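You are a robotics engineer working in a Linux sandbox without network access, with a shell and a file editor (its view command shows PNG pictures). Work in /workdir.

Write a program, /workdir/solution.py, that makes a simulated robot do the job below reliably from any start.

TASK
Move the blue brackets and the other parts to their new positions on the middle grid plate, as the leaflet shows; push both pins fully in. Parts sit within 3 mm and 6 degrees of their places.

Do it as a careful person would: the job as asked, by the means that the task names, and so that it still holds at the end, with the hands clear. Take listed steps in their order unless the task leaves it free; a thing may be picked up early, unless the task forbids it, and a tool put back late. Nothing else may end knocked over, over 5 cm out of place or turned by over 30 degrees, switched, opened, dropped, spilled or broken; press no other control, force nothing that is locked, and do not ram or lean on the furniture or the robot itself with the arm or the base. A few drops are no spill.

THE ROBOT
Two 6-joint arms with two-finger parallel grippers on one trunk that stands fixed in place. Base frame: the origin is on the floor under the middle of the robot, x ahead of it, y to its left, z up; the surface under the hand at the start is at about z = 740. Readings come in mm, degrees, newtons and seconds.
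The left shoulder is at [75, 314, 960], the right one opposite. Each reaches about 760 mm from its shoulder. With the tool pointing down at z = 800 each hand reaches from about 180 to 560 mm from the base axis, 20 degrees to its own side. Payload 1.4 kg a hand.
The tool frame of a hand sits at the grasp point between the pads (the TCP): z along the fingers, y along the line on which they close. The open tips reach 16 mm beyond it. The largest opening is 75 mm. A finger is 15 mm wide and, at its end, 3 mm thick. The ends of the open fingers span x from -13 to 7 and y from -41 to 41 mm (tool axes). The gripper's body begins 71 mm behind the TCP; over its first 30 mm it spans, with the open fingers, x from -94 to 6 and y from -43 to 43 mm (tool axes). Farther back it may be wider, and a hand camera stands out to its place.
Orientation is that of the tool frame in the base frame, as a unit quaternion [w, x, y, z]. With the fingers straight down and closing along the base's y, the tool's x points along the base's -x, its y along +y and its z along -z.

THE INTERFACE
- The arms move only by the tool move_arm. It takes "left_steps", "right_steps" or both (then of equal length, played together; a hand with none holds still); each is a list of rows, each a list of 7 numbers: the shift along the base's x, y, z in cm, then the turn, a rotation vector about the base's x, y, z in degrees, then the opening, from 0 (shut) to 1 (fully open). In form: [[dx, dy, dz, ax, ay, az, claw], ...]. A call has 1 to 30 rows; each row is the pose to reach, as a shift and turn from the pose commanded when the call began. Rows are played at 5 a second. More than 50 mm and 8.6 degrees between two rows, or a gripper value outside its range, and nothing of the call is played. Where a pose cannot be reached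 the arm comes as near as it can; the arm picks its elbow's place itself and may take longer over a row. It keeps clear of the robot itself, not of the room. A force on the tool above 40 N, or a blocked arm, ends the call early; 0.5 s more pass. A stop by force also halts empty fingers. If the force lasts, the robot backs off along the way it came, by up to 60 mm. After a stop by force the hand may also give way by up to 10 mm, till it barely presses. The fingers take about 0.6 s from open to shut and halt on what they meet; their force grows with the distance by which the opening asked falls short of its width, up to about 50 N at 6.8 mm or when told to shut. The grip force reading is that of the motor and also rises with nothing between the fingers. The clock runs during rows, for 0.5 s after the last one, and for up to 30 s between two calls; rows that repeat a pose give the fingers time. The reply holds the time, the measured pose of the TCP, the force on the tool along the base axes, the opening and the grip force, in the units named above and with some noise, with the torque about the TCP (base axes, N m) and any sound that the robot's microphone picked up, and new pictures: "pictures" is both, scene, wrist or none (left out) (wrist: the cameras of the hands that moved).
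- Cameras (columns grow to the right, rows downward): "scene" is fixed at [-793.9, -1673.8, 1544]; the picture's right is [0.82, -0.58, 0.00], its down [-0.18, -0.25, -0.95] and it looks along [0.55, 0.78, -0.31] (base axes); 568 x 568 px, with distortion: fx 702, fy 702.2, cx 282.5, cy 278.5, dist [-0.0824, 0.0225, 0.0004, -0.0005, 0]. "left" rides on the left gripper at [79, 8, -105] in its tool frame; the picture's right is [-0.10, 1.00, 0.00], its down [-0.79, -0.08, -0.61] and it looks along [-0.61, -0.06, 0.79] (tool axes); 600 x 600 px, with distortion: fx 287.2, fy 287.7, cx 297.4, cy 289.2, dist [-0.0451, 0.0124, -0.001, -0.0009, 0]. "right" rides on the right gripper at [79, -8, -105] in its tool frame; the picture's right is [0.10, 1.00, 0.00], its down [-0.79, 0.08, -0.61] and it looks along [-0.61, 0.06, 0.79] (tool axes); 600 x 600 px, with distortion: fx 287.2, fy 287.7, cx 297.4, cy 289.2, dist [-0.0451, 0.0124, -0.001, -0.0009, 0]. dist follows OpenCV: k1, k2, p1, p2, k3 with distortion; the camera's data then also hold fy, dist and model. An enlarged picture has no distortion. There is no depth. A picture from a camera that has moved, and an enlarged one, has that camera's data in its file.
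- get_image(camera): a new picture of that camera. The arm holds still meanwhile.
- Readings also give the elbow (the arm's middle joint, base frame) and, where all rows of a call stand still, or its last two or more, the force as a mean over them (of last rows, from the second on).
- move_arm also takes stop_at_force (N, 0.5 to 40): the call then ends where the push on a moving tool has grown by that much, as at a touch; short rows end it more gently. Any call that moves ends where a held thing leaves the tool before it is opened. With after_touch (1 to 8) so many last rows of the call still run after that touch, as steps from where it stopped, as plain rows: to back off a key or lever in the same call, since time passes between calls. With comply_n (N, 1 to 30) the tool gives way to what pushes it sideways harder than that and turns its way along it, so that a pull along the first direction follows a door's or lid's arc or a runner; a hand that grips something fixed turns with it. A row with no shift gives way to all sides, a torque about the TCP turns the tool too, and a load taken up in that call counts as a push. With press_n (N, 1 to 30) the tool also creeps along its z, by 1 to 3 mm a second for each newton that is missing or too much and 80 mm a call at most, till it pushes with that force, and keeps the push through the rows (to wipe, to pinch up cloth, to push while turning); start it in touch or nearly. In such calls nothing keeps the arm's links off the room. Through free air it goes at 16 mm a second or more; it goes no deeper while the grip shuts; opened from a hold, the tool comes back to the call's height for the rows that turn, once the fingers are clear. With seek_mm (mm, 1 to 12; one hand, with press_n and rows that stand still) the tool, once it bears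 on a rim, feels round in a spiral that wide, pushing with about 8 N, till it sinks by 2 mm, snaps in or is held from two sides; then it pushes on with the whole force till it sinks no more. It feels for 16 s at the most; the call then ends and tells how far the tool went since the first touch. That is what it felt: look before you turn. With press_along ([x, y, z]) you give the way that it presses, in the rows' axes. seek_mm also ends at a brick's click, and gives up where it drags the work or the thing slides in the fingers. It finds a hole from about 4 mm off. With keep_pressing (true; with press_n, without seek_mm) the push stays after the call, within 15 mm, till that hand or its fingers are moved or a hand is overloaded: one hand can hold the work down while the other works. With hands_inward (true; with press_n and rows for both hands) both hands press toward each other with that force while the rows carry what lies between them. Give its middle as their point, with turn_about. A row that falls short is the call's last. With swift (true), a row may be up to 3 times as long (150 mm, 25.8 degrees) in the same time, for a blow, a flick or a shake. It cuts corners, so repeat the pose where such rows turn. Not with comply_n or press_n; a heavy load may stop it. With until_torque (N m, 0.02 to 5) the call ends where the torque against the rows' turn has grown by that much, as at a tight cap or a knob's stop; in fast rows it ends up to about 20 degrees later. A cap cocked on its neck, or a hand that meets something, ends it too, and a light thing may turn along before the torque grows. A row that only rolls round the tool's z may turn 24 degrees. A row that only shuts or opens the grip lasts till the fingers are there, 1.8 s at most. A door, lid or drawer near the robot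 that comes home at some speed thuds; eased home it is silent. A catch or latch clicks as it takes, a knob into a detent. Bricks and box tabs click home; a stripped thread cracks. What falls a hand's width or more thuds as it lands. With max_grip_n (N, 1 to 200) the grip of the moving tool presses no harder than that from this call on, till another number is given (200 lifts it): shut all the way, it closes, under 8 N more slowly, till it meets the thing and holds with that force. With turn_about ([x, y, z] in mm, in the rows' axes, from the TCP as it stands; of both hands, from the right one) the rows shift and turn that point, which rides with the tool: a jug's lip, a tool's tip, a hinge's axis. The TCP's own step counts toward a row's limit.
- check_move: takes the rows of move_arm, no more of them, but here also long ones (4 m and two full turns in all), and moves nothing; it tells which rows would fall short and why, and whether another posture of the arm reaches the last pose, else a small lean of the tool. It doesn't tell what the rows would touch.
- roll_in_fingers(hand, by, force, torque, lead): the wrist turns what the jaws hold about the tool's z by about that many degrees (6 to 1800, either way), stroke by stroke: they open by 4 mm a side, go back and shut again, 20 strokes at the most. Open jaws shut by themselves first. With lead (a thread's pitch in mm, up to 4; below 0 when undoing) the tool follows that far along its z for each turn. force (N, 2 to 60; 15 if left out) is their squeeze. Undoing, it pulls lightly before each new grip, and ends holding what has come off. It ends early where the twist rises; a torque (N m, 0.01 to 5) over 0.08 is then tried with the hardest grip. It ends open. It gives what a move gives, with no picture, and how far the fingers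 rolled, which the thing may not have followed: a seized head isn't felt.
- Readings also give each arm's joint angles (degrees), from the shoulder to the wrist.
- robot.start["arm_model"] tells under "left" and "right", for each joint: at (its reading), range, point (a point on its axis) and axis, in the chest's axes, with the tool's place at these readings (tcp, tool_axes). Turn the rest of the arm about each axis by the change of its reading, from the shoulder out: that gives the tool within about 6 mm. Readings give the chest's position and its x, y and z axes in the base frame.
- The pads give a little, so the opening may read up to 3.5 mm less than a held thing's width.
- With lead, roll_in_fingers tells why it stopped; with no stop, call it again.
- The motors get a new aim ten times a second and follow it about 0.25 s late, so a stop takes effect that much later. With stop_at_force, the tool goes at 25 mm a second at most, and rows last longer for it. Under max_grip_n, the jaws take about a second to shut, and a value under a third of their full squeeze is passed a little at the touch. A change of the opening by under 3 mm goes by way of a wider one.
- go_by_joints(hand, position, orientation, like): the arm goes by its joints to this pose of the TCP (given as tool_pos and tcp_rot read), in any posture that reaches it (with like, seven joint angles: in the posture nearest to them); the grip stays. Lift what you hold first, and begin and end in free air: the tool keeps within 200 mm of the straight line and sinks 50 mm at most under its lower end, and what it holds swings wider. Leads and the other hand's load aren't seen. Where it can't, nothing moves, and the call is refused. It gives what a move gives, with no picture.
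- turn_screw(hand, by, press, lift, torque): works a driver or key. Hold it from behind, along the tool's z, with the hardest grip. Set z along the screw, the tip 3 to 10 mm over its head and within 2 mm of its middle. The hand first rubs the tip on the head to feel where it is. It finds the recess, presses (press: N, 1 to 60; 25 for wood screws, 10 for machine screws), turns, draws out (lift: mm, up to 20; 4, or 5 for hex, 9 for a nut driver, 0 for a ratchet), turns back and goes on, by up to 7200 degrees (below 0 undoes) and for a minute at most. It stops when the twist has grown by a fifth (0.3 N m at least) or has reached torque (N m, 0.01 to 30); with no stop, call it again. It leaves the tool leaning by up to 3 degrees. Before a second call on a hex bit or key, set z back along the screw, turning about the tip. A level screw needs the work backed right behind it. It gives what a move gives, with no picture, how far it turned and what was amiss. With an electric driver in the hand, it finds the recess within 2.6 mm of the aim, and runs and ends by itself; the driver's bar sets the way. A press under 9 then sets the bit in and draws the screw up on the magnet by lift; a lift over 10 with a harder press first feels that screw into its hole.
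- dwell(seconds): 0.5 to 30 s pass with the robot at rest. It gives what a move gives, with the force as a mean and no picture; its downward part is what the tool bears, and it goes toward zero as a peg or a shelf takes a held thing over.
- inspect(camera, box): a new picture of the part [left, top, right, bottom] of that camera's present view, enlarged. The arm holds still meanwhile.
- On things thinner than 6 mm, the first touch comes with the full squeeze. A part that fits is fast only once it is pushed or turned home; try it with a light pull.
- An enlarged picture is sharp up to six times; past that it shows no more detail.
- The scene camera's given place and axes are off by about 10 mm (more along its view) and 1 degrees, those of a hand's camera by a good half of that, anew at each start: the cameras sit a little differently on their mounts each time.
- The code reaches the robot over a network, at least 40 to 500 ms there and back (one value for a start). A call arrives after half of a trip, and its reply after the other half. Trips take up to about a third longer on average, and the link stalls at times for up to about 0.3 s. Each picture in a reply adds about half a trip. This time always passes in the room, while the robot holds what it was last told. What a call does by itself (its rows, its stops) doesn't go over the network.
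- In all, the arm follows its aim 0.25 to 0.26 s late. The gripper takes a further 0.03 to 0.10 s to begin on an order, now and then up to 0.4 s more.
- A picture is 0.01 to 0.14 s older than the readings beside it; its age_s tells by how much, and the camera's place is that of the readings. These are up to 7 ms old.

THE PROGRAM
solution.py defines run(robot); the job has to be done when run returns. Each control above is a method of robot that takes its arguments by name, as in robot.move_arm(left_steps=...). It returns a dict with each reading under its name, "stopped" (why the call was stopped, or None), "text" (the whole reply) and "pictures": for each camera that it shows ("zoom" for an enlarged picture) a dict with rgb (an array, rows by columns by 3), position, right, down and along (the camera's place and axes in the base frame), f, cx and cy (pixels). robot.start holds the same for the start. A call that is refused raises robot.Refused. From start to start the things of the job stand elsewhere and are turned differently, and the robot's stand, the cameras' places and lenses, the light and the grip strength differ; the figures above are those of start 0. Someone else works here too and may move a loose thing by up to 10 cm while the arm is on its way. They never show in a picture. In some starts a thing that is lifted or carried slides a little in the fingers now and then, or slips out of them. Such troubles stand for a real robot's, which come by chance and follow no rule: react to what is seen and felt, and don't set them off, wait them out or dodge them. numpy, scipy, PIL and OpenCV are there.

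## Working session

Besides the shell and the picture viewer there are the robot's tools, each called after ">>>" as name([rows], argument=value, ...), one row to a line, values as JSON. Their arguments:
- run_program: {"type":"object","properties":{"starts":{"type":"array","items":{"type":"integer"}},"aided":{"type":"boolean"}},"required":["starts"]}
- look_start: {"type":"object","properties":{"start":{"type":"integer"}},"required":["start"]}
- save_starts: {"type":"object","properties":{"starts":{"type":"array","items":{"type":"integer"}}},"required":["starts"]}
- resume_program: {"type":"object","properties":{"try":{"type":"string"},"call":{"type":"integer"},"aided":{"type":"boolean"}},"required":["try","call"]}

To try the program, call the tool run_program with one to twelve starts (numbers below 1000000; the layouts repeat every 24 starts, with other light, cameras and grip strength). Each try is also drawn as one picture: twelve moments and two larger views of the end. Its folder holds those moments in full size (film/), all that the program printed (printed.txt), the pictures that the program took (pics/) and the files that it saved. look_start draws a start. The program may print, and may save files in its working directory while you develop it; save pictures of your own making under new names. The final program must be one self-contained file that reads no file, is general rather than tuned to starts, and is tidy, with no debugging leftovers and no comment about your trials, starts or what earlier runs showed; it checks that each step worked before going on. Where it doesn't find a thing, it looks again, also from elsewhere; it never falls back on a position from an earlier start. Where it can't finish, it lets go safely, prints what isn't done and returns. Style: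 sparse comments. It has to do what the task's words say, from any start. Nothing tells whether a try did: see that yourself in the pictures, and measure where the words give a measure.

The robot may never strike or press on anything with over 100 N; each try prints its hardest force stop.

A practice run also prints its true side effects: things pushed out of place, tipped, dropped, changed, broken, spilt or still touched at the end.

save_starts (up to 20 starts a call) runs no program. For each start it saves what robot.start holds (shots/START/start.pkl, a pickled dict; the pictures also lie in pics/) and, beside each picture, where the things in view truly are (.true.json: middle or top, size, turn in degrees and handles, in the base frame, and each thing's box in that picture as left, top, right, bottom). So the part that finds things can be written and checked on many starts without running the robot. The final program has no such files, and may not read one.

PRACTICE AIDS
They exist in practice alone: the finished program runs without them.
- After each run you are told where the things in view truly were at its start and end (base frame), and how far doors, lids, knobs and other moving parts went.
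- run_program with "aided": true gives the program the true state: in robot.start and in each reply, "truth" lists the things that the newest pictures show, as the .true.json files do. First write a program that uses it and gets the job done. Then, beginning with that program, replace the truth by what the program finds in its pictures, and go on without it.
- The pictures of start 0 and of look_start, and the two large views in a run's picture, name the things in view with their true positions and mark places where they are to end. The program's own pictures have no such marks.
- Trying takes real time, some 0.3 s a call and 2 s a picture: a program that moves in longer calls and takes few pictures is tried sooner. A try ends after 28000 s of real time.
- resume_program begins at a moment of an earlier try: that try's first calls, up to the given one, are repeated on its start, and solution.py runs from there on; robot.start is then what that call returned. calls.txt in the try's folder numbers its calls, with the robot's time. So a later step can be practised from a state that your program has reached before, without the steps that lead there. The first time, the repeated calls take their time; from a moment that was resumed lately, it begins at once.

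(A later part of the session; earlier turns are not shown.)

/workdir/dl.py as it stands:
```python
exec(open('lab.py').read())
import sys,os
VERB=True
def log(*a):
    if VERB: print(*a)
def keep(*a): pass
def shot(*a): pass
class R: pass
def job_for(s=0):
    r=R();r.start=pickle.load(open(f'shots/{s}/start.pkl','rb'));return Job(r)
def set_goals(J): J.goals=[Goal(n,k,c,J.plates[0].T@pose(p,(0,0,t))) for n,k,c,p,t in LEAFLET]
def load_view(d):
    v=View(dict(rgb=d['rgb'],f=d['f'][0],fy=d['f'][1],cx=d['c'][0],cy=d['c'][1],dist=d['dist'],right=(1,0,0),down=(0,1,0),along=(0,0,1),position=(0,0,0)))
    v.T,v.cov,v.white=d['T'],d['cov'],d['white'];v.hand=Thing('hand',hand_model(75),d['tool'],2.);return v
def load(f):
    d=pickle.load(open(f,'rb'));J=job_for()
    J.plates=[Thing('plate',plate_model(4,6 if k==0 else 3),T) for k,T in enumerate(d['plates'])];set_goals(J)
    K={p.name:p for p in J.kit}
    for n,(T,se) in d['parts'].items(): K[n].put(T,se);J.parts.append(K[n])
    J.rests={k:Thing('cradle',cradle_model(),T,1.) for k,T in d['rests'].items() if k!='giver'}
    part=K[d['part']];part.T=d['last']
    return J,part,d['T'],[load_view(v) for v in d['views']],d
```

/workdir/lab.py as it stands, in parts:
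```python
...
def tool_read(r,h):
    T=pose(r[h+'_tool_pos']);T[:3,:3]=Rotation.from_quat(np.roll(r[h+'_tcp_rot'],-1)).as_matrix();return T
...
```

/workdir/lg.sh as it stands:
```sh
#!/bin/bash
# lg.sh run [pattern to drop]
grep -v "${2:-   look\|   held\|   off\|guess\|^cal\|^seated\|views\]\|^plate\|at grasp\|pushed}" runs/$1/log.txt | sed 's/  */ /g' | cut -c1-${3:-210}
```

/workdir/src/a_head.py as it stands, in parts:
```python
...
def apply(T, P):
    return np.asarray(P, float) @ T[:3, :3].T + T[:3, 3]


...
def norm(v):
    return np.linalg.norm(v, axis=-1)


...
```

>>> run_program(starts=[17,18,19,21], aided=true)

```text
start 17: the program ran to its end; ended at 733 s after 232 calls; force stops 0; side effects: none; picture: runs/018_start17/film.png
truly, at the start (base frame, mm): fork bracket middle [485.0, 270.0, 774.0], turned -90.0 degrees; fork bracket middle [510.0, -165.0, 774.0], turned 0.0 degrees; fork bracket middle [610.0, 345.0, 774.0], turned 0.0 degrees; riser middle [635.0, -240.0, 765.0], turned -90.0 degrees; riser middle [610.0, 245.0, 765.0], turned 0.0 degrees; rest pillar middle [485.0, -265.0, 768.0], turned -90.0 degrees; rest pillar middle [535.0, -265.0, 768.0], turned -90.0 degrees; test strip middle [592.0, 480.0, 755.0], turned -26.0 degrees; drilled link middle [483.0, -365.0, 753.0], turned 7.0 degrees; clevis pin middle [380.0, 397.0, 764.0], turned -106.0 degrees; clevis pin middle [367.0, 351.0, 764.0], turned -106.0 degrees; pin cradle middle [375.0, 374.0, 751.0], turned -106.0 degrees; strip rest middle [592.0, 480.0, 746.0], turned -26.0 degrees
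truly, at the end (base frame, mm): fork bracket middle [545.0, 140.0, 794.0], turned -90.0 degrees; fork bracket middle [545.0, -10.0, 794.0], turned 90.0 degrees; fork bracket middle [610.0, 345.0, 774.0], turned 0.0 degrees; riser middle [545.0, 140.0, 765.0], turned -90.0 degrees; riser middle [545.0, -10.0, 765.0], turned -90.0 degrees; rest pillar middle [485.0, -265.0, 768.0], turned -90.0 degrees; rest pillar middle [535.0, -265.0, 768.0], turned -90.0 degrees; test strip middle [592.0, 480.0, 755.0], turned -26.0 degrees; drilled link middle [544.0, 66.0, 802.0], turned 90.0 degrees; clevis pin middle [380.0, 397.0, 764.0], turned -106.0 degrees; clevis pin middle [367.0, 351.0, 764.0], turned -106.0 degrees; pin cradle middle [375.0, 374.0, 751.0], turned -106.0 degrees; strip rest middle [592.0, 480.0, 746.0], turned -26.0 degrees
Looking again, since the yellow riser slipped out of the fingers.
Looking again, since the red riser slipped out of the fingers.
Looking again, since the first bracket slipped out of the fingers.
Looking again, since the second bracket slipped out of the fingers.
Looking again, since the link slipped out of the fingers.
Looking again, since the link doesn't seem to sit in its place.
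Looking again, since the link is no longer where it was.
Stopped: the link lies where the fingers can't take it.
Not done: link, first pin, second pin, third bracket, first pillar, second pillar, strip.

start 18: the program ran to its end; ended at 791 s after 267 calls; force stops 0; side effects: none; picture: runs/018_start18/film.png
truly, at the start (base frame, mm): fork bracket middle [485.0, 270.0, 774.0], turned -90.0 degrees; fork bracket middle [510.0, -165.0, 774.0], turned 0.0 degrees; fork bracket middle [610.0, 345.0, 774.0], turned 0.0 degrees; riser middle [635.0, -240.0, 765.0], turned -90.0 degrees; riser middle [610.0, 245.0, 765.0], turned 0.0 degrees; rest pillar middle [485.0, -265.0, 768.0], turned -90.0 degrees; rest pillar middle [535.0, -265.0, 768.0], turned -90.0 degrees; test strip middle [645.0, 491.0, 755.0], turned -22.0 degrees; drilled link middle [529.0, -400.0, 753.0], turned 1.0 degrees; clevis pin middle [390.0, 477.0, 764.0], turned -114.0 degrees; clevis pin middle [370.0, 433.0, 764.0], turned -114.0 degrees; pin cradle middle [381.0, 454.0, 751.0], turned -114.0 degrees; strip rest middle [645.0, 491.0, 746.0], turned -22.0 degrees
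truly, at the end (base frame, mm): fork bracket middle [485.0, 270.0, 774.0], turned -90.0 degrees; fork bracket middle [303.0, 43.0, 764.0], turned -178.0 degrees; fork bracket middle [610.0, 345.0, 774.0], turned 0.0 degrees; riser middle [545.0, 140.0, 765.0], turned 90.0 degrees; riser middle [545.0, -10.0, 765.0], turned -90.0 degrees; rest pillar middle [485.0, -265.0, 768.0], turned -90.0 degrees; rest pillar middle [535.0, -265.0, 768.0], turned -91.0 degrees; test strip middle [645.0, 491.0, 755.0], turned -22.0 degrees; drilled link middle [529.0, -400.0, 753.0], turned 1.0 degrees; clevis pin middle [390.0, 477.0, 764.0], turned -114.0 degrees; clevis pin middle [370.0, 433.0, 764.0], turned -114.0 degrees; pin cradle middle [381.0, 454.0, 751.0], turned -114.0 degrees
Looking again, since the red riser slipped out of the fingers.
Looking again, since the first bracket slipped out of the fingers.
Looking again, since the first bracket won't go into its seat.
Looking again, since the arm is blocked on its way.
Looking again, since the arm is blocked on its way.
Looking again, since the arm is blocked on its way.
Looking again, since the arm is blocked on its way.
Looking again, since the arm is blocked on its way.
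Looking again, since the arm is blocked on its way.
Looking again, since the arm is blocked on its way.
Looking again, since the arm is blocked on its way.
Stopped: the first bracket could not be put in its place.
Not done: first bracket, second bracket, link, first pin, second pin, third bracket, first pillar, second pillar, strip.

start 19: the program ran to its end; ended at 1524 s after 547 calls; force stops 0; side effects: none; picture: runs/018_start19/film.png
truly, at the start (base frame, mm): fork bracket middle [485.0, 270.0, 774.0], turned -90.0 degrees; fork bracket middle [510.0, -165.0, 774.0], turned 0.0 degrees; fork bracket middle [610.0, 345.0, 774.0], turned 0.0 degrees; riser middle [635.0, -240.0, 765.0], turned -90.0 degrees; riser middle [610.0, 245.0, 765.0], turned 0.0 degrees; rest pillar middle [485.0, -265.0, 768.0], turned -90.0 degrees; rest pillar middle [535.0, -265.0, 768.0], turned -90.0 degrees; test strip middle [692.0, 466.0, 755.0], turned -32.0 degrees; drilled link middle [518.0, -356.0, 753.0], turned 16.0 degrees; clevis pin middle [421.0, 502.0, 764.0], turned -57.0 degrees; clevis pin middle [448.0, 462.0, 764.0], turned -57.0 degrees; pin cradle middle [436.0, 483.0, 751.0], turned -57.0 degrees
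truly, at the end (base frame, mm): fork bracket middle [546.0, 140.0, 794.0], turned -90.0 degrees; fork bracket middle [546.0, -10.0, 794.0], turned 90.0 degrees; fork bracket middle [470.0, -85.0, 774.0], turned 0.0 degrees; riser middle [545.0, 140.0, 765.0], turned -90.0 degrees; riser middle [545.0, -10.0, 765.0], turned -90.0 degrees; rest pillar middle [445.0, 115.0, 768.0], turned 10.0 degrees; rest pillar middle [445.0, 15.0, 768.0], turned -77.0 degrees; test strip middle [445.0, 65.0, 781.0], turned -90.0 degrees; drilled link middle [545.0, 65.0, 802.0], turned 90.0 degrees; clevis pin middle [542.0, -10.0, 801.0], turned 90.0 degrees; clevis pin middle [542.0, 140.0, 801.0], turned -90.0 degrees; pin cradle middle [438.0, 484.0, 751.0], turned -54.0 degrees
Looking again, since the yellow riser slipped out of the fingers.
Looking again, since the red riser slipped out of the fingers.
Looking again, since the second bracket slipped out of the fingers.
Looking again, since the second bracket won't go into its seat.
Looking again, since the link slipped out of the fingers.
Looking again, since the second pin slipped out of the fingers.
Looking again, since the first pin slipped out of the fingers.
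Looking again, since the second pillar slipped out of the fingers.
Looking again, since the first pillar slipped out of the fingers.
Looking again, since the strip slipped out of the fingers.
Looking again, since the strip won't go into its seat.
Looking again, since the strip slipped out of the fingers.
Looking again, since the strip slipped out of the fingers.
All parts are in place and both pins are home.

start 21: the program ran to its end; ended at 194 s after 60 calls; force stops 0; side effects: none; picture: runs/018_start21/film.png
truly, at the start (base frame, mm): fork bracket middle [485.0, 270.0, 774.0], turned -90.0 degrees; fork bracket middle [510.0, -165.0, 774.0], turned 0.0 degrees; fork bracket middle [610.0, 345.0, 774.0], turned 0.0 degrees; riser middle [635.0, -240.0, 765.0], turned -90.0 degrees; riser middle [610.0, 245.0, 765.0], turned 0.0 degrees; rest pillar middle [485.0, -265.0, 768.0], turned -90.0 degrees; rest pillar middle [535.0, -265.0, 768.0], turned -90.0 degrees; test strip middle [566.0, 505.0, 755.0], turned -13.0 degrees; drilled link middle [439.0, -390.0, 753.0], turned 37.0 degrees; clevis pin middle [413.0, 493.0, 764.0], turned -117.0 degrees; clevis pin middle [391.0, 450.0, 764.0], turned -117.0 degrees; pin cradle middle [403.0, 471.0, 751.0], turned -117.0 degrees; strip rest middle [566.0, 505.0, 746.0], turned -13.0 degrees
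truly, at the end (base frame, mm): fork bracket middle [485.0, 270.0, 774.0], turned -90.0 degrees; fork bracket middle [510.0, -165.0, 774.0], turned 0.0 degrees; fork bracket middle [610.0, 345.0, 774.0], turned 0.0 degrees; riser middle [635.0, -240.0, 765.0], turned -90.0 degrees; riser middle [594.0, 208.0, 759.0], turned -1.0 degrees; rest pillar middle [485.0, -265.0, 768.0], turned -90.0 degrees; rest pillar middle [535.0, -265.0, 768.0], turned -90.0 degrees; test strip middle [566.0, 505.0, 755.0], turned -13.0 degrees; drilled link middle [439.0, -390.0, 753.0], turned 37.0 degrees; clevis pin middle [413.0, 493.0, 764.0], turned -117.0 degrees; clevis pin middle [391.0, 450.0, 764.0], turned -117.0 degrees; pin cradle middle [403.0, 471.0, 751.0], turned -117.0 degrees; strip rest middle [566.0, 505.0, 746.0], turned -13.0 degrees
Looking again, since the yellow riser slipped out of the fingers.
Stopped: the yellow riser lies where the fingers can't take it.
Not done: yellow riser, red riser, first bracket, second bracket, link, first pin, second pin, third bracket, first pillar, second pillar, strip.
```

```bash
cd /workdir; ./lg.sh 018_start17 | grep -n "" | sed -n '/TEST DROP/,$p' | tail -42 | head -32; echo -----; ./lg.sh 018_start18 | sed -n '/first bracket slipped/,$p' | head -50
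```

```text
65:link -> link right c2.4 w12 at[-12. 0. 17.8] from [ 490.8 -361.7 739.7] z[ 0.8 0.1 -0.6] tilt-0 to [542. 69.4 789. ] call 178
66: there 257 1.0 [-0.7 -0.7 0.1 -0.1 0.2 -0.1] [shot 52]
67: shut [-0.4 0.6 -0.5 -0.3 -0.3 0.1] [ 0. -0.5 0.8] 11.8 for 12
68: !! call 185 TEST DROP at [487.1, -352.0, 856.0] w 0.2
69:TROUBLE the link slipped out of the fingers 185
70:sightings link []
71:sightings link [(0.04, array([ 499.3, -349. , 779.7])), (0.16, array([ 497.4, -342.4, 755.8])), (0.53, array([479.1, -54.4, 790.1])), (0.96, array([500.4, -8.8, 810. ]))]
72: [kept 29 study]
73:link -> link right c2.4 w12 at[-12. 0. 17.8] from [ 498.6 -350.5 740. ] z[ 0.8 0.1 -0.6] tilt-0 to [542. 69.4 789. ] call 195
74: there 271 0.97 [-1.3 -0.4 -0.1 0.5 0.7 -0.1] [shot 55]
75: shut [-0.1 -0.4 -0.2 -0.4 0.2 -0.2] [-1.3 0.9 1.4] 11.8 for 12
76: confirm link 204 1.0 [-0.1 2. -0.1 -0.1 -0.6 0.3]
77: [kept 30 confirm] [shot 62]
78: confirm link 208 1.0 [-0.1 1.4 -0.2 -0.2 -0.5 0.4]
79: [kept 31 confirm] [shot 63]
80:TROUBLE the link doesn't seem to sit in its place 212
81:sightings link []
82:sightings link [(0.55, array([516.1, 110.9, 837.7])), (0.55, array([450. , 120.2, 795.3])), (0.81, array([574.3, 66. , 788.3])), (0.83, array([500.1, 141.2, 834.6]))]
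83: [kept 33 study]
84:link -> link left c1.3 w12 at[ 0. 0. 17.8] from [535.9 49.7 788.5] z[ 0.2 -0.6 -0.7] tilt12 to [542. 69.4 789. ] call 220
85: there 260 0.43 [-1.7 -1.8 0.1 0.2 0. -0.1] [shot 65]
86:TROUBLE the link is no longer where it was 221
87:sightings link []
88:sightings link [(0.55, array([506. , 82. , 847.1])), (0.71, array([464.9, 186.7, 843.6])), (0.75, array([419.6, 138.3, 841.5])), (0.79, array([565.8, 56.6, 799.6]))]
89: [kept 35 study]
90:Traceback (most recent call last):
91: File "solution.py", line 1691, in run
92: stage()
93: ~~~~~^^
94: File "solution.py", line 1679, in work
95: self.complete(goal)
96: ~~~~~~~~~~~~~^^^^^^
-----
TROUBLE the first bracket slipped out of the fingers 98
sightings first bracket []
sightings first bracket [(0.03, array([ 530.1, -114. , 777.5])), (0.24, array([ 530.3, -117.2, 778.7])), (0.96, array([783.5, 161.4, 783.6]))]
 [kept 20 study]
first bracket -> first bracket right c2.3 w37 at[ 0. -9. 18.5] from [ 531.5 -114.3 774.7] z[-0. 0.7 -0.7] tilt-0 to MEET left w28 at [26. 0. 4.5] call 107
 there 241 0.98 [-0. -0.6 -0.7 -0.2 0.5 0.2] [shot 31]
 shut [ 0.1 -0.3 -1.3 0.1 -0.1 0. ] [-3.3 -0.8 0.7] 36.5 for 37
 now c2.3 w37 at[ 0. -9. 18.5] from [ 531.2 -115.3 792.2] z[-0. 0.7 -0.7] tilt1 to MEET left w28 at [26. 0. 4.5]
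 shut [ 0.7 -0.5 0.1 0.1 0.1 -0.2] [-0.6 1.4 -0.9] 27.3 for 28
 again 2.111695610162627 8.08910065752525
 again 5.920246623550659 12.074342005513586
 again 3.4134842772899137 11.1564261821037
 again 1.4808633327683935 11.724147550608905
TROUBLE the first bracket won't go into its seat 146
sightings first bracket []
sightings first bracket [(0.01, array([311. , 50.7, 752.9])), (0.02, array([311.7, 48.7, 752. ]))]
 [kept 22 study]
first bracket -> first bracket right c1.7 w28 at[ 0. 0. 15.8] from [310.8 49.8 751. ] z[ 0.7 0. -0.7] tilt-0 to [550.2 -12.6 780. ] call 160
 !! call 162 None | right hand out of reach, approached as far as the arm can: row 23 (row 23: the arm would meet the robot's body; short by 15.0 mm and 2.0 degrees)
 !! call 164 None | right hand out of reach, approached as far as the arm can: row 4 (row 4: the arm would meet the robot's body; short by 23.0 mm and 1.0 degrees)
 !! call 166 None | right hand out of reach, approached as far as the arm can: row 4 (row 4: the arm would meet the robot's body; short by 21.0 mm and 0.0 degrees)
TROUBLE the arm is blocked on its way 167
sightings first bracket []
sightings first bracket [(0.02, array([309.7, 49.2, 751.6])), (0.02, array([311.3, 49.6, 750.7]))]
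 [kept 24 study]
first bracket -> first bracket right c1.7 w28 at[ 0. 0. 15.8] from [310.6 49.1 751.2] z[ 0.7 0. -0.7] tilt0 to [550.2 -12.6 780. ] call 175
 !! call 176 None | right hand out of reach, approached as far as the arm can: row 5 (row 5: the arm would meet the robot's body; short by 16.0 mm and 1.0 degrees)
 !! call 178 None | right hand out of reach, approached as far as the arm can: row 4 (row 4: the arm would meet the robot's body; short by 6.0 mm and 0.0 degrees)
 !! call 180 None | right hand out of reach, approached as far as the arm can: row 4 (row 4: the arm would meet the robot's body; short by 22.0 mm and 0.0 degrees)
TROUBLE the arm is blocked on its way 181
sightings first bracket []
sightings first bracket [(0.02, array([309.8, 50. , 751. ])), (0.02, array([311.5, 49.9, 750.4]))]
 [kept 26 study]
first bracket -> first bracket right c1.7 w28 at[ 0. 0. 15.8] from [310.6 49.2 751. ] z[ 0.7 0. -0.7] tilt0 to [550.2 -12.6 780. ] call 189
 !! call 190 None | right hand out of reach, approached as far as the arm can: row 5 (row 5: the arm would meet the robot's body; short by 16.0 mm and 1.0 degrees)
 !! call 192 None | right hand out of reach, approached as far as the arm can: row 4 (row 4: the arm would meet the robot's body; short by 20.0 mm and 1.0 degrees)
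 !! call 194 None | right hand out of reach, approached as far as the arm can: row 4 (row 4: the arm would meet the robot's body; short by 21.0 mm and 0.0 degrees)
TROUBLE the arm is blocked on its way 195
sightings first bracket []
sightings first bracket [(0.02, array([309.9, 49.4, 751.9])), (0.02, array([311.5, 49.9, 750.4]))]
 [kept 28 study]
first bracket -> first bracket right c1.7 w28 at[ 0. 0. 15.8] from [310.6 49.2 750.9] z[ 0.7 0. -0.7] tilt0 to [550.2 -12.6 780. ] call 203
 !! call 204 None | right hand out of reach, approached as far as the arm can: row 5 (row 5: the arm would meet the robot's body; short by 18.0 mm and 1.0 degrees)
 !! call 206 None | right hand out of reach, approached as far as the arm can: row 4 (row 4: the arm would meet the robot's body; short by 6.0 mm and 0.0 degrees)
 !! call 208 None | right hand out of reach, approached as far as the arm can: row 4 (row 4: the arm would meet the robot's body; short by 22.0 mm and 0.0 degrees)
TROUBLE the arm is blocked on its way 209
sightings first bracket []
sightings first bracket [(0.02, array([311. , 50.1, 750.4])), (0.02, array([310.1, 50.2, 750.7]))]
 [kept 30 study]
first bracket -> first bracket right c1.7 w28 at[ 0. 0. 15.8] from [310.6 49.3 751. ] z[ 0.7 0. -0.7] tilt0 to [550.2 -12.6 780. ] call 217
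```

```bash
cd /workdir; ls -l --time-style=full-iso runs/018_start*/{solution.py,calls.txt,s001.jpg,log.txt} | awk '{print $7,$9}'; ./lg.sh 018_start21 "   look\|^cal\|^seated\|views\]\|^plate" | sed -n '/TEST DROP/,$p' | head -24; ls runs/018_start21/s*.jpg | tail -1; nproc
```

```text
00:00:00.000000000 runs/018_start17/calls.txt
18:47:22.799698410 runs/018_start17/log.txt
18:32:35.527738256 runs/018_start17/s001.jpg
18:31:36.104827057 runs/018_start17/solution.py
00:00:00.000000000 runs/018_start18/calls.txt
18:48:42.911694812 runs/018_start18/log.txt
18:32:36.986235447 runs/018_start18/s001.jpg
18:31:36.606075856 runs/018_start18/solution.py
00:00:00.000000000 runs/018_start19/calls.txt
19:08:23.672917726 runs/018_start19/log.txt
18:32:35.171738272 runs/018_start19/s001.jpg
18:31:35.987366777 runs/018_start19/solution.py
00:00:00.000000000 runs/018_start21/calls.txt
18:35:20.299791553 runs/018_start21/log.txt
18:32:33.499738347 runs/018_start21/s001.jpg
18:31:36.954396624 runs/018_start21/solution.py
 !! call 49 TEST DROP at [597.5, 217.4, 837.8] w 0.0
TROUBLE the yellow riser slipped out of the fingers 49
sightings yellow riser []
sightings yellow riser [(0.04, array([589.1, 210.3, 767.4])), (0.07, array([586.5, 211.9, 785.2])), (49.51, array([438.9, 165.9, 775.7]))]
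 [kept 17 study]
 guess 0.16 [592.1 209.8 761.5] [ 0. -0.9 -0.4] 360 1.0 659
 guess 0.17 [592.2 191.7 752.9] [-0. 0.9 0.4] 257 0.91 562
 guess 0.39 [591.8 206.8 753.1] [ 0. -0.4 0.9] 41 0.51 654
 guess 0.39 [592.1 198.7 771. ] [-0. 0.4 -0.9] 5 0.46 632
 guess 0.44 [591.9 192.6 753.1] [-0. 0.9 0.5] 222 0.85 556
 guess 0.49 [592.6 209.1 757.7] [ 0. -1. -0.3] 167 0.77 524
 guess 0.59 [589.4 200.8 771.7] [-0. -0. -1.] -26 0.41 664
 guess 0.64 [590. 207.9 750.9] [ 0. -0.7 0.7] 27 0.5 501 [shot 7]
Traceback (most recent call last):
 File "solution.py", line 1691, in run
 stage()
 ~~~~~^^
 File "solution.py", line 1679, in work
 self.complete(goal)
 ~~~~~~~~~~~~~^^^^^^
 File "solution.py", line 1661, in complete
 self.fill(goal, part)
 ~~~~~~~~~^^^^^^^^^^^^
 File "solution.py", line 1639, in fill
runs/018_start21/s007.jpg
2
```

```bash
cd /workdir; cat lab.py; ./lg.sh 018_start19 | sed -n '/TEST DROP/,$p' | grep -v "kept\|sightings\|there \|shut " | cut -c1-190
```

```text
import glob,pickle,time,json
exec(''.join(open(f).read() for f in sorted(glob.glob('/workdir/src/[a-y]_*.py'))))
def save(f,im): cv2.imwrite(f,np.ascontiguousarray(np.asarray(im)[...,::-1]))
def draw(view,things,others=(),k=1,step=3,rot=True,gamma=.7,crop=None):
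    im=(255*(view.rgb/255)**gamma).astype(np.uint8)
    im=cv2.resize(im,None,fx=k,fy=k,interpolation=cv2.INTER_CUBIC)
    o=Outline(view,things,others,np.zeros(3),step)
    if len(o.uv):
        off,w=o.measure(view,2.5)
        for p,f,ww in zip(o.uv,off,w):
            c=(0,255,0) if ww>0 and abs(f)<.8 else (255,0,255)
            q=(p+.5)*k-.5
            cv2.circle(im,(int(q[0]*16),int(q[1]*16)),10,c,-1,cv2.LINE_AA,4)
    if crop is not None:
        c=(view.project(np.array(crop[0],float))*k).astype(int);h=crop[1]//2
        im=cv2.copyMakeBorder(im,h,h,h,h,cv2.BORDER_CONSTANT);c=np.clip(c,0,im.shape[0]-2*h)
        im=im[c[1]:c[1]+2*h,c[0]:c[0]+2*h]
    return im[::-1,::-1] if rot else im
def tile(ims,cols):
    h=max(i.shape[0] for i in ims);w=max(i.shape[1] for i in ims)
    out=np.zeros((h*((len(ims)+cols-1)//cols),w*cols,3),np.uint8)
    for k,i in enumerate(ims): out[h*(k//cols):h*(k//cols)+i.shape[0],w*(k%cols):w*(k%cols)+i.shape[1]]=i
    return out
def tool_read(r,h):
    T=pose(r[h+'_tool_pos']);T[:3,:3]=Rotation.from_quat(np.roll(r[h+'_tcp_rot'],-1)).as_matrix();return T
np.set_printoptions(precision=2,suppress=True,linewidth=170)
 !! call 43 TEST DROP at [581.7, 108.0, 816.7] w 0.0
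TROUBLE the yellow riser slipped out of the fingers 43
yellow riser -> yellow riser left c2.4 w20 at[11. -6. 10.] from [567.2 134.7 774.3] z[ 0.4 -0.3 -0.9] tilt-0 to MEET right w28 at [-12. 0. 12.5] call 52
 now c2.4 w20 at[11. -6. 10.] from [564.8 135.7 790.8] z[ 0.4 -0.3 -0.9] tilt-0 to MEET right w28 at [-12. 0. 12.9]
 confirm yellow riser 297 1.0 [-0. -0.1 0.4 0.1 -0.4 -0.1]
red riser -> red riser right c5.7 w28 at[ 0. 0.8 15.8] from [ 638. -231.2 760. ] z[ 0.2 0.3 -0.9] tilt-14 to [443.5 -4.7 760. ] call 78
 !! call 85 TEST DROP at [474.9, -32.1, 850.5] w 0.0
TROUBLE the red riser slipped out of the fingers 85
red riser -> red riser left c0.6 w28 at[ 0. 0. 13.4] from [491.8 -41.1 770.4] z[ 0. -0.5 -0.9] tilt0 to [540.4 147.3 760. ] call 94
 confirm red riser 297 1.0 [ 0.2 0.2 0.2 0. -0.3 0.2]
second bracket -> first bracket right c1.3 w28 at[ 0. 0. 15.8] from [ 511.6 -158.8 760. ] z[ 0.6 0. -0.8] tilt0 to [543.5 -2.7 780. ] call 110
 !! call 117 TEST DROP at [507.2, -159.2, 847.9] w 0.1
TROUBLE the second bracket slipped out of the fingers 117
second bracket -> first bracket right c2.3 w37 at[ 0. -9. 18.5] from [ 566.7 -152. 774.8] z[ 0.7 -0.3 -0.7] tilt-0 to MEET left w28 at [26. 0. 4.5] call 126
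 now c2.3 w37 at[ 0. -9. 18.5] from [ 564.7 -152.8 791.1] z[ 0.6 -0.3 -0.7] tilt0 to MEET left w28 at [26. 0. 4.5]
 again 1.8403795881400207 8.665679715442138
 again 1.6714000992316043 11.978430604292157
 again 0.3315812408151115 9.356501009874592
 again 2.670519657855172 11.761623998025698
TROUBLE the second bracket won't go into its seat 168
second bracket -> first bracket left c1.3 w28 at[ 0. 0. 15.8] from [306. 186.9 750.8] z[ 0.5 -0.4 -0.8] tilt-0 to [543.5 -2.7 780. ] call 182
 confirm second bracket 429 0.97 [ 0.2 -0.1 0.3 0.1 0.3 0.5]
first bracket -> second bracket left c0.1 w28 at[ 0. 0. 13.] from [477.8 276.2 760. ] z[-0. 0. -1.] tilt0 to [540.4 147.3 780. ] call 195
 !! call 202 TEST DROP at [487.9, 272.0, 791.4] w 28.3
 confirm first bracket 434 0.98 [0.5 0.3 0. 0.1 0.2 0.1]
link -> link right c2.4 w12 at[-12. 0. 17.8] from [ 524.3 -349.6 739.7] z[ 0.7 0.2 -0.6] tilt-1 to [541.9 72.3 789. ] call 212
 !! call 220 TEST DROP at [503.8, -362.8, 854.9] w 0.2
TROUBLE the link slipped out of the fingers 220
link -> link right c2.4 w12 at[-12. 0. 17.8] from [ 522.5 -348.3 740.1] z[ 0.7 0.2 -0.6] tilt-1 to [541.9 72.3 789. ] call 230
 confirm link 205 1.0 [ 0.5 2.3 -0. 0.1 -0.5 -0.1]
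 confirm link 208 1.0 [ 0.3 1.3 0. -0.1 -0.4 -0.2]
second pin -> first pin left c0.2 w16 at[-12.5 0. 2.9] from [400.2 502.4 762.1] z[ 0.5 0.3 -0.8] tilt-3 to [529.5 -3. 802. ] call 252
 !! call 260 TEST DROP at [501.9, 333.5, 865.4] w 0.1
TROUBLE the second pin slipped out of the fingers 260
second pin -> first pin left c3.0 w8 at[10.5 0. -2.6] from [473.8 400.7 748.5] z[ 0.3 -0.3 -0.9] tilt-4 to MEET right w16 at [-12.5 1.6 2.8] call 270
 now c3.0 w8 at[10.5 0. -2.6] from [473.9 400.3 761.6] z[ 0.3 -0.3 -0.9] tilt-4 to MEET right w16 at [-12.5 1.4 2.5]
 confirm second pin 104 1.0 [ 0. -0.1 -0.2 -0. 0. 0.1]
first pin -> second pin left c0.1 w16 at[-12.5 0. 2.5] from [428. 462.2 760.9] z[ 0.5 0.3 -0.8] tilt-2 to [526.4 147. 802. ] call 308
 !! call 317 TEST DROP at [458.6, 399.8, 857.2] w 0.1
TROUBLE the first pin slipped out of the fingers 317
first pin -> second pin left c0.1 w16 at[-12.5 0. 2.5] from [493.7 404.2 748.5] z[ 0.3 0. -1. ] tilt-12 to [526.4 147. 802. ] call 327
 confirm first pin 105 1.0 [ 0.5 0.3 -0.2 -0. 0. -0.2]
third bracket -> third bracket left c0.6 w28 at[ 0. 0. 15.4] from [601.3 353.7 760. ] z[ 0.5 0. -0.9] tilt0 to [470. -79.2 760. ] call 352
 !! call 359 TEST DROP at [608.8, 345.3, 787.2] w 27.8
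 confirm third bracket 412 0.99 [ 0.1 -0.1 0.3 -0.2 0. 0. ]
second pillar -> first pillar right c0.6 w20 at[ 0. 0. 11.9] from [ 488.6 -259.2 760. ] z[ 0.5 0. -0.9] tilt0 to [440.9 120.2 760. ] call 369
 !! call 376 TEST DROP at [484.4, -260.4, 845.0] w 0.0
TROUBLE the second pillar slipped out of the fingers 376
second pillar -> first pillar right c3.2 w20 at[-2.1 0. 0.9] from [ 502.7 -268.3 770.6] z[ 0.7 -0.1 -0.7] tilt-0 to MEET left w20 at [ 0. 0. 15.] call 386
 now c3.2 w20 at[-2.1 0. 0.9] from [ 502.3 -269.5 787.6] z[ 0.7 -0.1 -0.7] tilt1 to MEET left w20 at [ 0. 0. 11.9]
 confirm second pillar 147 0.96 [ 0.5 0.2 -0.1 -0. -0.2 0. ]
first pillar -> second pillar right c0.1 w20 at[ 0. 0. 11.] from [ 538.6 -258.2 760. ] z[ 0.3 0. -1. ] tilt0 to [443. 20.3 760. ] call 411
 !! call 418 TEST DROP at [513.4, -154.9, 846.3] w 0.1
TROUBLE the first pillar slipped out of the fingers 418
first pillar -> second pillar right c0.1 w20 at[ 0. 0. 11.] from [ 526.5 -180. 770.5] z[ 0.2 0.1 -1. ] tilt0 to [443. 20.3 760. ] call 427
 confirm first pillar 153 0.95 [-0.1 0.1 0.3 0.1 0.1 -0. ]
strip -> strip left c4.8 w50 at[-45. 0. 2.8] from [681.9 476.8 751.9] z[ 0.7 -0.4 -0.6] tilt0 to [441.9 70.3 778.2] call 445
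 !! call 451 TEST DROP at [650.4, 494.0, 784.8] w 0.0
TROUBLE the strip slipped out of the fingers 451
strip -> strip left c4.8 w50 at[-45. 0. 2.8] from [679.9 475.4 751.9] z[ 0.7 -0.4 -0.6] tilt0 to [441.9 70.3 778.2] call 460
 again 14.853476012355502 18.516856539653077
 again 4.686800967044016 15.844417521399919
 again 5.719727844891717 15.773745913233597
 again 5.086847690753781 16.554381041782335
TROUBLE the strip won't go into its seat 485
strip -> strip left c3.1 w50 at[-0. 0. 10.] from [307.5 217.7 740.7] z[-0. 0. -1.] tilt1 to [441.9 70.3 778.2] call 499
 !! call 505 stopped in row 9 (left hand): the held thing left the tool; the commanded pose is now the measured one | 
TROUBLE the strip slipped out of the fingers 505
strip -> strip left c3.1 w50 at[-0. 0. 10.] from [305.4 220.4 740.4] z[-0. 0. -1.] tilt0 to [441.9 70.3 778.2] call 515
 !! call 521 stopped in row 8 (left hand): the held thing left the tool; the commanded pose is now the measured one | 
TROUBLE the strip slipped out of the fingers 521
strip -> strip left c3.1 w50 at[-0. 0. 10.] from [304. 222.9 740.6] z[-0. 0. -1.] tilt1 to [441.9 70.3 778.2] call 531
 confirm strip 316 0.99 [ 0.6 0.5 0. 0.1 0.5 -0.2]
```

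```bash
cd /workdir; ./lg.sh 018_start19 "   look\|guess" | sed -n '/second bracket -> first bracket right c2.3/,/TROUBLE/p' | tail -52 | cut -c1-150 | head -34; echo; ./lg.sh 018_start19 "   look\|guess" | sed -n '/call 460/,/TROUBLE/p' | cut -c1-150 | head -34
```

```text
 held second bracket 184 0.98 [-0. -0.1 0.2 0.1 0. 0.1] w 36.6 F [ 1.1 0.4 -1.8] [shot 37]
 offered 118 0.97 [-0. -1.2 0.2 1. -0.1 -0.2] [ 0.5 0.8 -0.1] [-0.6 -0.1 -1.5] [shot 38]
 offered 125 0.97 [-0.6 -0.4 0. -0. 0.2 0.1] [-2.6 0.9 0.9] [-0.7 -0.9 -1.8] [shot 39]
 offered 139 0.99 [0. 0.3 0.2 0.1 0.2 0. ] [-1.7 1.4 1.6] [ 0.2 0.7 -2.3] [shot 40]
 offered 149 0.99 [-0.3 0. 0.1 -0.1 -0.1 0.1] [-1.4 1.7 1.8] [ 1.1 0.1 -1.5] [shot 41]
 shut [ 0.6 -0.5 0.7 0.1 -0.2 0.1] [-0.1 1.3 1.6] 27.4 for 28
 held second bracket 88 0.99 [ 0.4 -0. -1.7 0.2 0.1 0.2] w 27.4 F [-0.1 1.3 1.6] [shot 42]
 held second bracket 88 0.85 [ 0.3 0.1 -0.4 0.2 -0. -0.1] w 27.4 F [-5.7 1.3 0.1] [shot 43]
 off [ 1.7 -2. 26. 0.3 -0.8 -0.3] None lag [-1.5 -0.3 -0.1]
 held second bracket 90 0.91 [ 0.5 0. -0.7 -0. -0.1 -0. ] w 27.4 F [ 0.5 0. -0.2] [shot 44]
 off [-0.7 1.9 12. 0.3 0.1 0. ] None lag [-0.1 -0.9 1. ]
 held second bracket 88 0.95 [ 0.3 -0. -0.5 -0.3 0.1 0.1] w 27.4 F [-2.1 1.5 -0.3] [shot 45]
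 off [-0.6 2.6 11.8 0.4 -0.1 0.3] None lag [ 0.6 -1.5 1.5]
 held second bracket 89 0.89 [-0. -0. -0. -0. -0.1 0. ] w 27.4 F [1.1 0.2 0.2] [shot 46]
 off [ 2.4 0.1 13.3 -0.1 0.1 0.3] None lag [-2.2 -1.1 0.5]
 held second bracket 89 0.94 [ 0.1 0. -0.2 -0.1 0.1 0. ] w 27.4 F [ 2.7 -0.4 -0.7] [shot 47]
 off [ 0.1 1.2 10.6 0.2 0.5 0.3] None lag [-0.7 -1.2 2.8]
 held second bracket 82 0.95 [ 0.1 0.1 -0.1 -0.1 -0.2 0.2] w 27.4 F [3. 1.4 3.4] [shot 48]
 off [ 0.1 1.4 8.7 -0.2 0.1 0.3] None lag [-0. -1.6 -0.3]
 held second bracket 82 0.88 [-0. 0. -0. -0. -0. 0.1] w 27.4 F [-4.2 7.5 8.2] [shot 49]
 off [ 0.4 1.4 8.6 -0.6 0.2 0.3] None lag [ 0. -2.4 -6.3]
 held second bracket 81 0.89 [ 0.2 0. -0.2 -0. 0.2 0.2] w 27.4 F [-6.2 10.6 15.7] [shot 50]
 off [ 0.6 1.8 8.4 -0.6 0.3 0.2] None lag [ -0.1 -3. -12. ]
 again 1.8403795881400207 8.665679715442138
 held second bracket 90 0.94 [ 0.1 -0. -0.1 -0.1 0.1 -0.1] w 27.4 F [-4.2 1. -0.8] [shot 51]
 off [ 0.3 -2.2 12.9 0.5 -0.3 -0.3] None lag [-1.6 -0.9 0.4]
 held second bracket 90 0.94 [ 0.1 -0. -0.1 -0.1 -0.1 0.1] w 27.4 F [ 4.9 -1.7 0.5] [shot 52]
 off [-1.7 -2.7 10.8 -0.1 -0.3 -0.3] None lag [-1.1 -0.8 2.6]
 held second bracket 90 0.94 [-0.2 -0. 0. 0.1 0.1 -0. ] w 27.4 F [-2.2 0.7 -0.1] [shot 53]
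 off [-1. -2.4 14.1 0. -0.2 -0.3] None lag [-0.3 0. 1.9]
 held second bracket 90 0.94 [ 0. -0. 0.1 0.1 -0.3 -0. ] w 27.4 F [-1.1 0.1 0.4] [shot 54]
 off [ 1. -1.1 15.4 -0.2 -0.1 -0.2] None lag [-1.6 0.4 -0.1]
 held second bracket 90 0.9 [ 0.1 -0. -0.2 0.1 0.3 0.1] w 27.4 F [ 2.6 -0.1 3.3] [shot 55]
 off [-0.4 -0.7 11. -0.9 0.3 -0.4] None lag [ 0.1 2.2 -3.1]

strip -> strip left c4.8 w50 at[-45. 0. 2.8] from [679.9 475.4 751.9] z[ 0.7 -0.4 -0.6] tilt0 to [441.9 70.3 778.2] call 460
 there 176 1.0 [-2. 0.9 0.5 -0. 0.3 0.1] [shot 167]
 at grasp [ 0.2 -0.1 0.3 -0. -0. -0.2] [-3.5 -2.1 1.8]
 shut [ 1. 0.3 0.4 0.1 -0.2 -0.2] [-2. -1.7 1.5] 49.4 for 50
 held strip 134 0.95 [ 0.1 -0.5 0.2 -0.6 0.1 -0.2] w 49.4 F [-4.3 -2. 0.7] [shot 168]
 held strip 140 0.88 [ 1.1 0.2 -0.6 1.4 1.7 0.4] w 49.4 F [0.6 0. 0.6] [shot 169]
 off [-1.6 4. 17.9 3. 0.9 -1.1] None lag [ 0.7 -1.6 0.8]
 held strip 55 0.91 [-3.2 0.2 2.4 0.3 -3.8 0.2] w 49.4 F [-0.6 0.4 0.2] [shot 170]
 off [-1.3 -5.8 15.1 -3.2 -0.6 -1.1] None lag [ 0.4 -1.1 0.5]
 held strip 131 0.93 [-8.1 -0.3 1.9 0.9 1.5 1.3] w 49.4 F [-0.5 0.4 -1.8] [shot 171]
 off [-2.1 -6.7 15.3 0.7 -0.3 -1.7] None lag [1.5 0.6 1.2]
 held strip 131 0.8 [10. -1.2 -3.8 2.8 0.5 1.4] w 49.4 F [-0.9 -0.1 1.8] [shot 172]
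 off [-6.3 4.4 8.8 -0.4 0.4 -3.6] None lag [ 1.1 2.2 -0.5]
 held strip 143 0.86 [-15.6 -0.2 11.3 -5.9 -0.8 -3. ] w 49.4 F [ 2.7 0.4 -1.6] [shot 173]
 off [ 8.2 -14.2 15. -0.2 -1.1 6.7] None lag [ 0.8 -0.4 1.2]
 held strip 138 0.95 [-9.1 -0.3 12.6 1.1 4.6 0.1] w 49.4 F [-2.7 -0.7 2.1] [shot 174]
 off [ 1.4 -21.5 8.5 3.2 0.3 -1. ] None lag [-2.2 3. -4.1]
 held strip 42 0.9 [-3.4 -0. 4.8 0.1 0.1 0. ] w 49.4 F [ 0.3 -0.6 6.6] [shot 175]
 off [ 0.9 -14.7 15.6 -3.3 -0.7 -0.4] None lag [ -2.2 9. -10.3]
 again 14.853476012355502 18.516856539653077
 held strip 41 0.85 [-1.1 0.2 1.4 -0. 0. -0. ] w 49.4 F [-1.5 -0.6 0.9] [shot 176]
 off [ 1.4 -0.9 12. 0.5 -0.2 0.3] None lag [ 0.1 1.1 -0.4]
 held strip 43 0.88 [-0.6 -0.1 0.8 0.2 0.1 0.1] w 49.4 F [-2.4 -0.3 2.8] [shot 177]
 off [-0.1 -2.1 10.9 -0.4 0. -0.2] None lag [ 0.3 2.6 -3.9]
 held strip 140 0.98 [-0.3 -0.1 0.4 0. -0.1 0.1] w 49.4 F [-0.9 2.6 8.3] [shot 178]
 off [ 0.3 -4.6 13.5 -2.7 0.2 -0.3] None lag [ 0.5 6.7 -9.5]
 again 4.686800967044016 15.844417521399919
 held strip 139 0.98 [-0.2 0.1 0.3 -0. -0. -0. ] w 49.4 F [ 0.3 0.5 -0.4] [shot 179]
 off [-0.2 1.3 10.4 0.2 0.2 -0.1] None lag [0.4 0.9 0.8]
 held strip 139 0.98 [-0.2 0. 0.2 -0. 0. 0. ] w 49.4 F [0.6 0.8 3.4] [shot 180]
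 off [ 0.8 -0.2 10.3 0.1 -0. -0.1] None lag [ 0.2 1. -2.8]
 held strip 139 0.97 [ 0. -0. 0. 0. 0. -0.] w 49.4 F [-1. 1.9 8. ] [shot 181]
 off [ 1.4 -5.4 13.6 -2.5 -0.5 -0.2] None lag [-0.9 5.8 -9.7]
 again 5.719727844891717 15.773745913233597
```

```bash
cd /workdir; cat > mm.py <<'E'
import sys,cv2,numpy as np
# mm.py run cols size n1 n2 ...  (crop centre part of the shots)
run,cols,size=sys.argv[1],int(sys.argv[2]),int(sys.argv[3]);ims=[]
for n in sys.argv[4:]:
    full=n.endswith('f');im=cv2.imread(f'runs/{run}/s{int(n.rstrip("f")):03d}.jpg')
    if not full: im=im[200:760,150:750]
    ims.append(cv2.resize(im,(size,size*560//600),interpolation=cv2.INTER_AREA))
while len(ims)%cols: ims.append(0*ims[0])
cv2.imwrite('o.png',np.vstack([np.hstack(ims[k:k+cols]) for k in range(0,len(ims),cols)]))
E
python3 mm.py 018_start19 3 480 44 50 169 171 173 181; cp runs/018_start21/s007.jpg o2.jpg; python3 -c "
import cv2;im=cv2.imread('o2.jpg');cv2.imwrite('o2.png',cv2.resize(im,(600,600)))"
```

```text
(no output)
```

View /workdir/o.png

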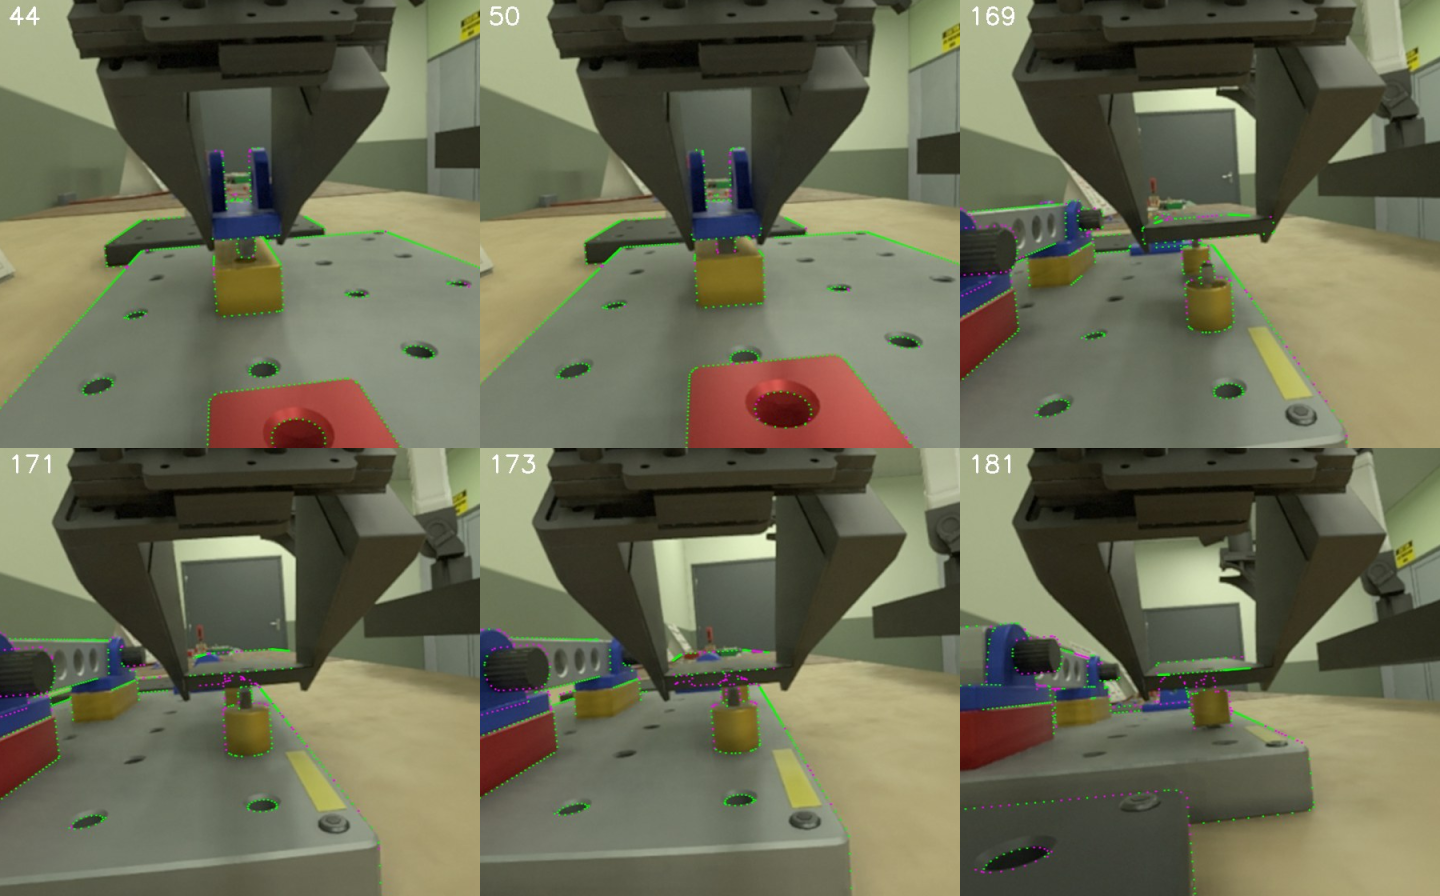

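View /workdir/o2.png

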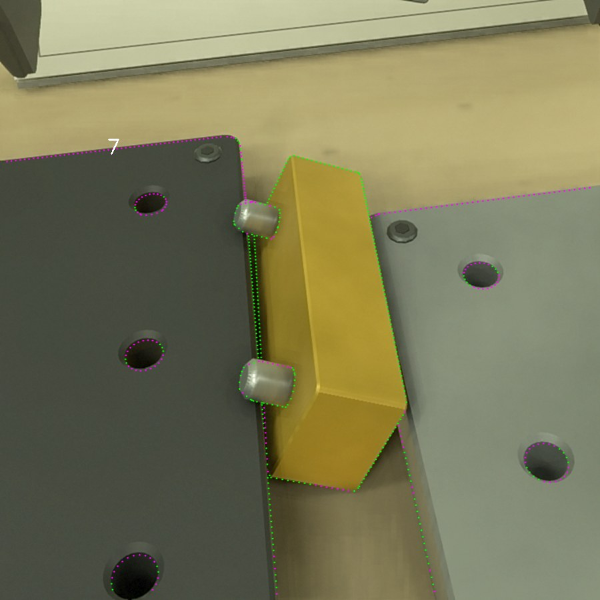

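```bash
cd /workdir; cat > w1.py <<'E'
exec(open('dl.py').read())
J=job_for(0);ch={a.hand:a.chain for a in J.arms};print(ch['left'].wrist,ch['left'].links)
rows=[]
for f in glob.glob('runs/01[4-8]_start*/calls.pkl'):
    for n,kw,r,p in pickle.load(open(f,'rb')):
        for h in ch:
            if h+'_steps' in kw:
                T=tool_read(r,h);w=apply(T,ch[h].wrist);cam=apply(T,(90,0,-120))
                rows.append((norm(w[:2]),*w,*cam,"robot's body" in r['text'],h=='left'))
rows=np.array(rows);rows=rows[np.argsort(rows[:,0])]
seen=set()
for r in rows[:400]:
    k=tuple((r[1:4]//25))+(r[7],)
    if k not in seen and r[0]<290: seen.add(k);print(r.round(0))
E
python3 w1.py | head -50
```

```text
[ -44.08   -0.02 -166.39] [264.03 252.29  73.96]
[ 118.  108.   47. 1058.   34.   51.  937.    0.    0.]
[186. 179.  48. 996. 114.  54. 870.   1.   0.]
[187. 179.  51. 997. 114.  56. 872.   1.   0.]
[207. 202.  47. 998. 140.  52. 871.   1.   0.]
[ 207.  206.   24. 1054.  139.  -44.  949.    0.    1.]
[ 213.  208.   45. 1000.  147.   51.  873.    1.    0.]
[ 213.  211.   28. 1054.  134.  -33.  952.    0.    1.]
[ 219.  213.   52. 1101.  115.   53.  998.    0.    0.]
[ 237.  236.  -21. 1058.  161.  -89.  958.    0.    1.]
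[242. 240.  26. 978. 174.  21. 852.   1.   0.]
[ 252.  249.   42. 1048.  174.  105.  945.    0.    0.]
[ 256.  253.   37. 1047.  169.   93.  947.    0.    0.]
[ 272.  261.   76. 1107.  142.   70. 1031.    0.    1.]
[ 274.  262.   80. 1068.  142.   74.  992.    0.    1.]
[286. 274. -83. 919. 217. -38. 797.   0.   1.]
[288. 275. -85. 931. 219. -40. 809.   0.   1.]
[288. 275. -85. 920. 219. -40. 797.   0.   1.]
[288. 275. -86. 948. 218. -40. 827.   0.   1.]
```

```bash
cd /workdir; grep -n "TRUNK\|contact\|failed" src/*.py | head; sed -n '/^class Kind/,/^TILTS/p' src/g_hand.py | tail -22
```

```text
src/f_arm.py:88:        self.force = np.array(reply[self.hand + "_contact_force"])
        return min(norm(apply(A @ turn, self.corners) - apply(B, self.corners)).max() for turn in self.turns)

    def meets(self, G, opening):
        hand = Thing("hand", hand_model(opening), G)
        return hand.depth(self.points, 2).min() < 0 or Thing("", self.model, inv(G)).depth(hand_points(opening), 2).min() < 0.5

    @cached_property
    def all_grasps(self):
        grasps = list(self.grasps)
        for axis, width, spots in self.pinches:
            opening = min(width + 14, WIDEST)
            for spot, angle, flip, shallow in itertools.product(spots, range(0, 360, 15), (0, 180), (0, 3)):
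                at = pose(spot) @ ACROSS[axis] @ pose(turn=(0, angle, 0)) @ pose(turn=(0, 0, flip))
                G = at @ pose(-PAD - shallow * UP)
                if not (self.meets(G, width + 3) or self.meets(G, opening)):
                    cost = 2 + shallow / 3 + norm(spot - self.centre) / 30 + 4 * (opening < width + 8)
                    grasps += [Grasp(cost + abs(tilt) / 8, width, opening, at @ pose(turn=(tilt, 0, 0)) @ inv(at) @ G, G)
                               for tilt in (0, -16, 16)]
        return sorted(grasps, key=lambda grasp: grasp.cost)


TILTS = (0, -7, 7, -11, 11, -14, 14, -17, 17)
```

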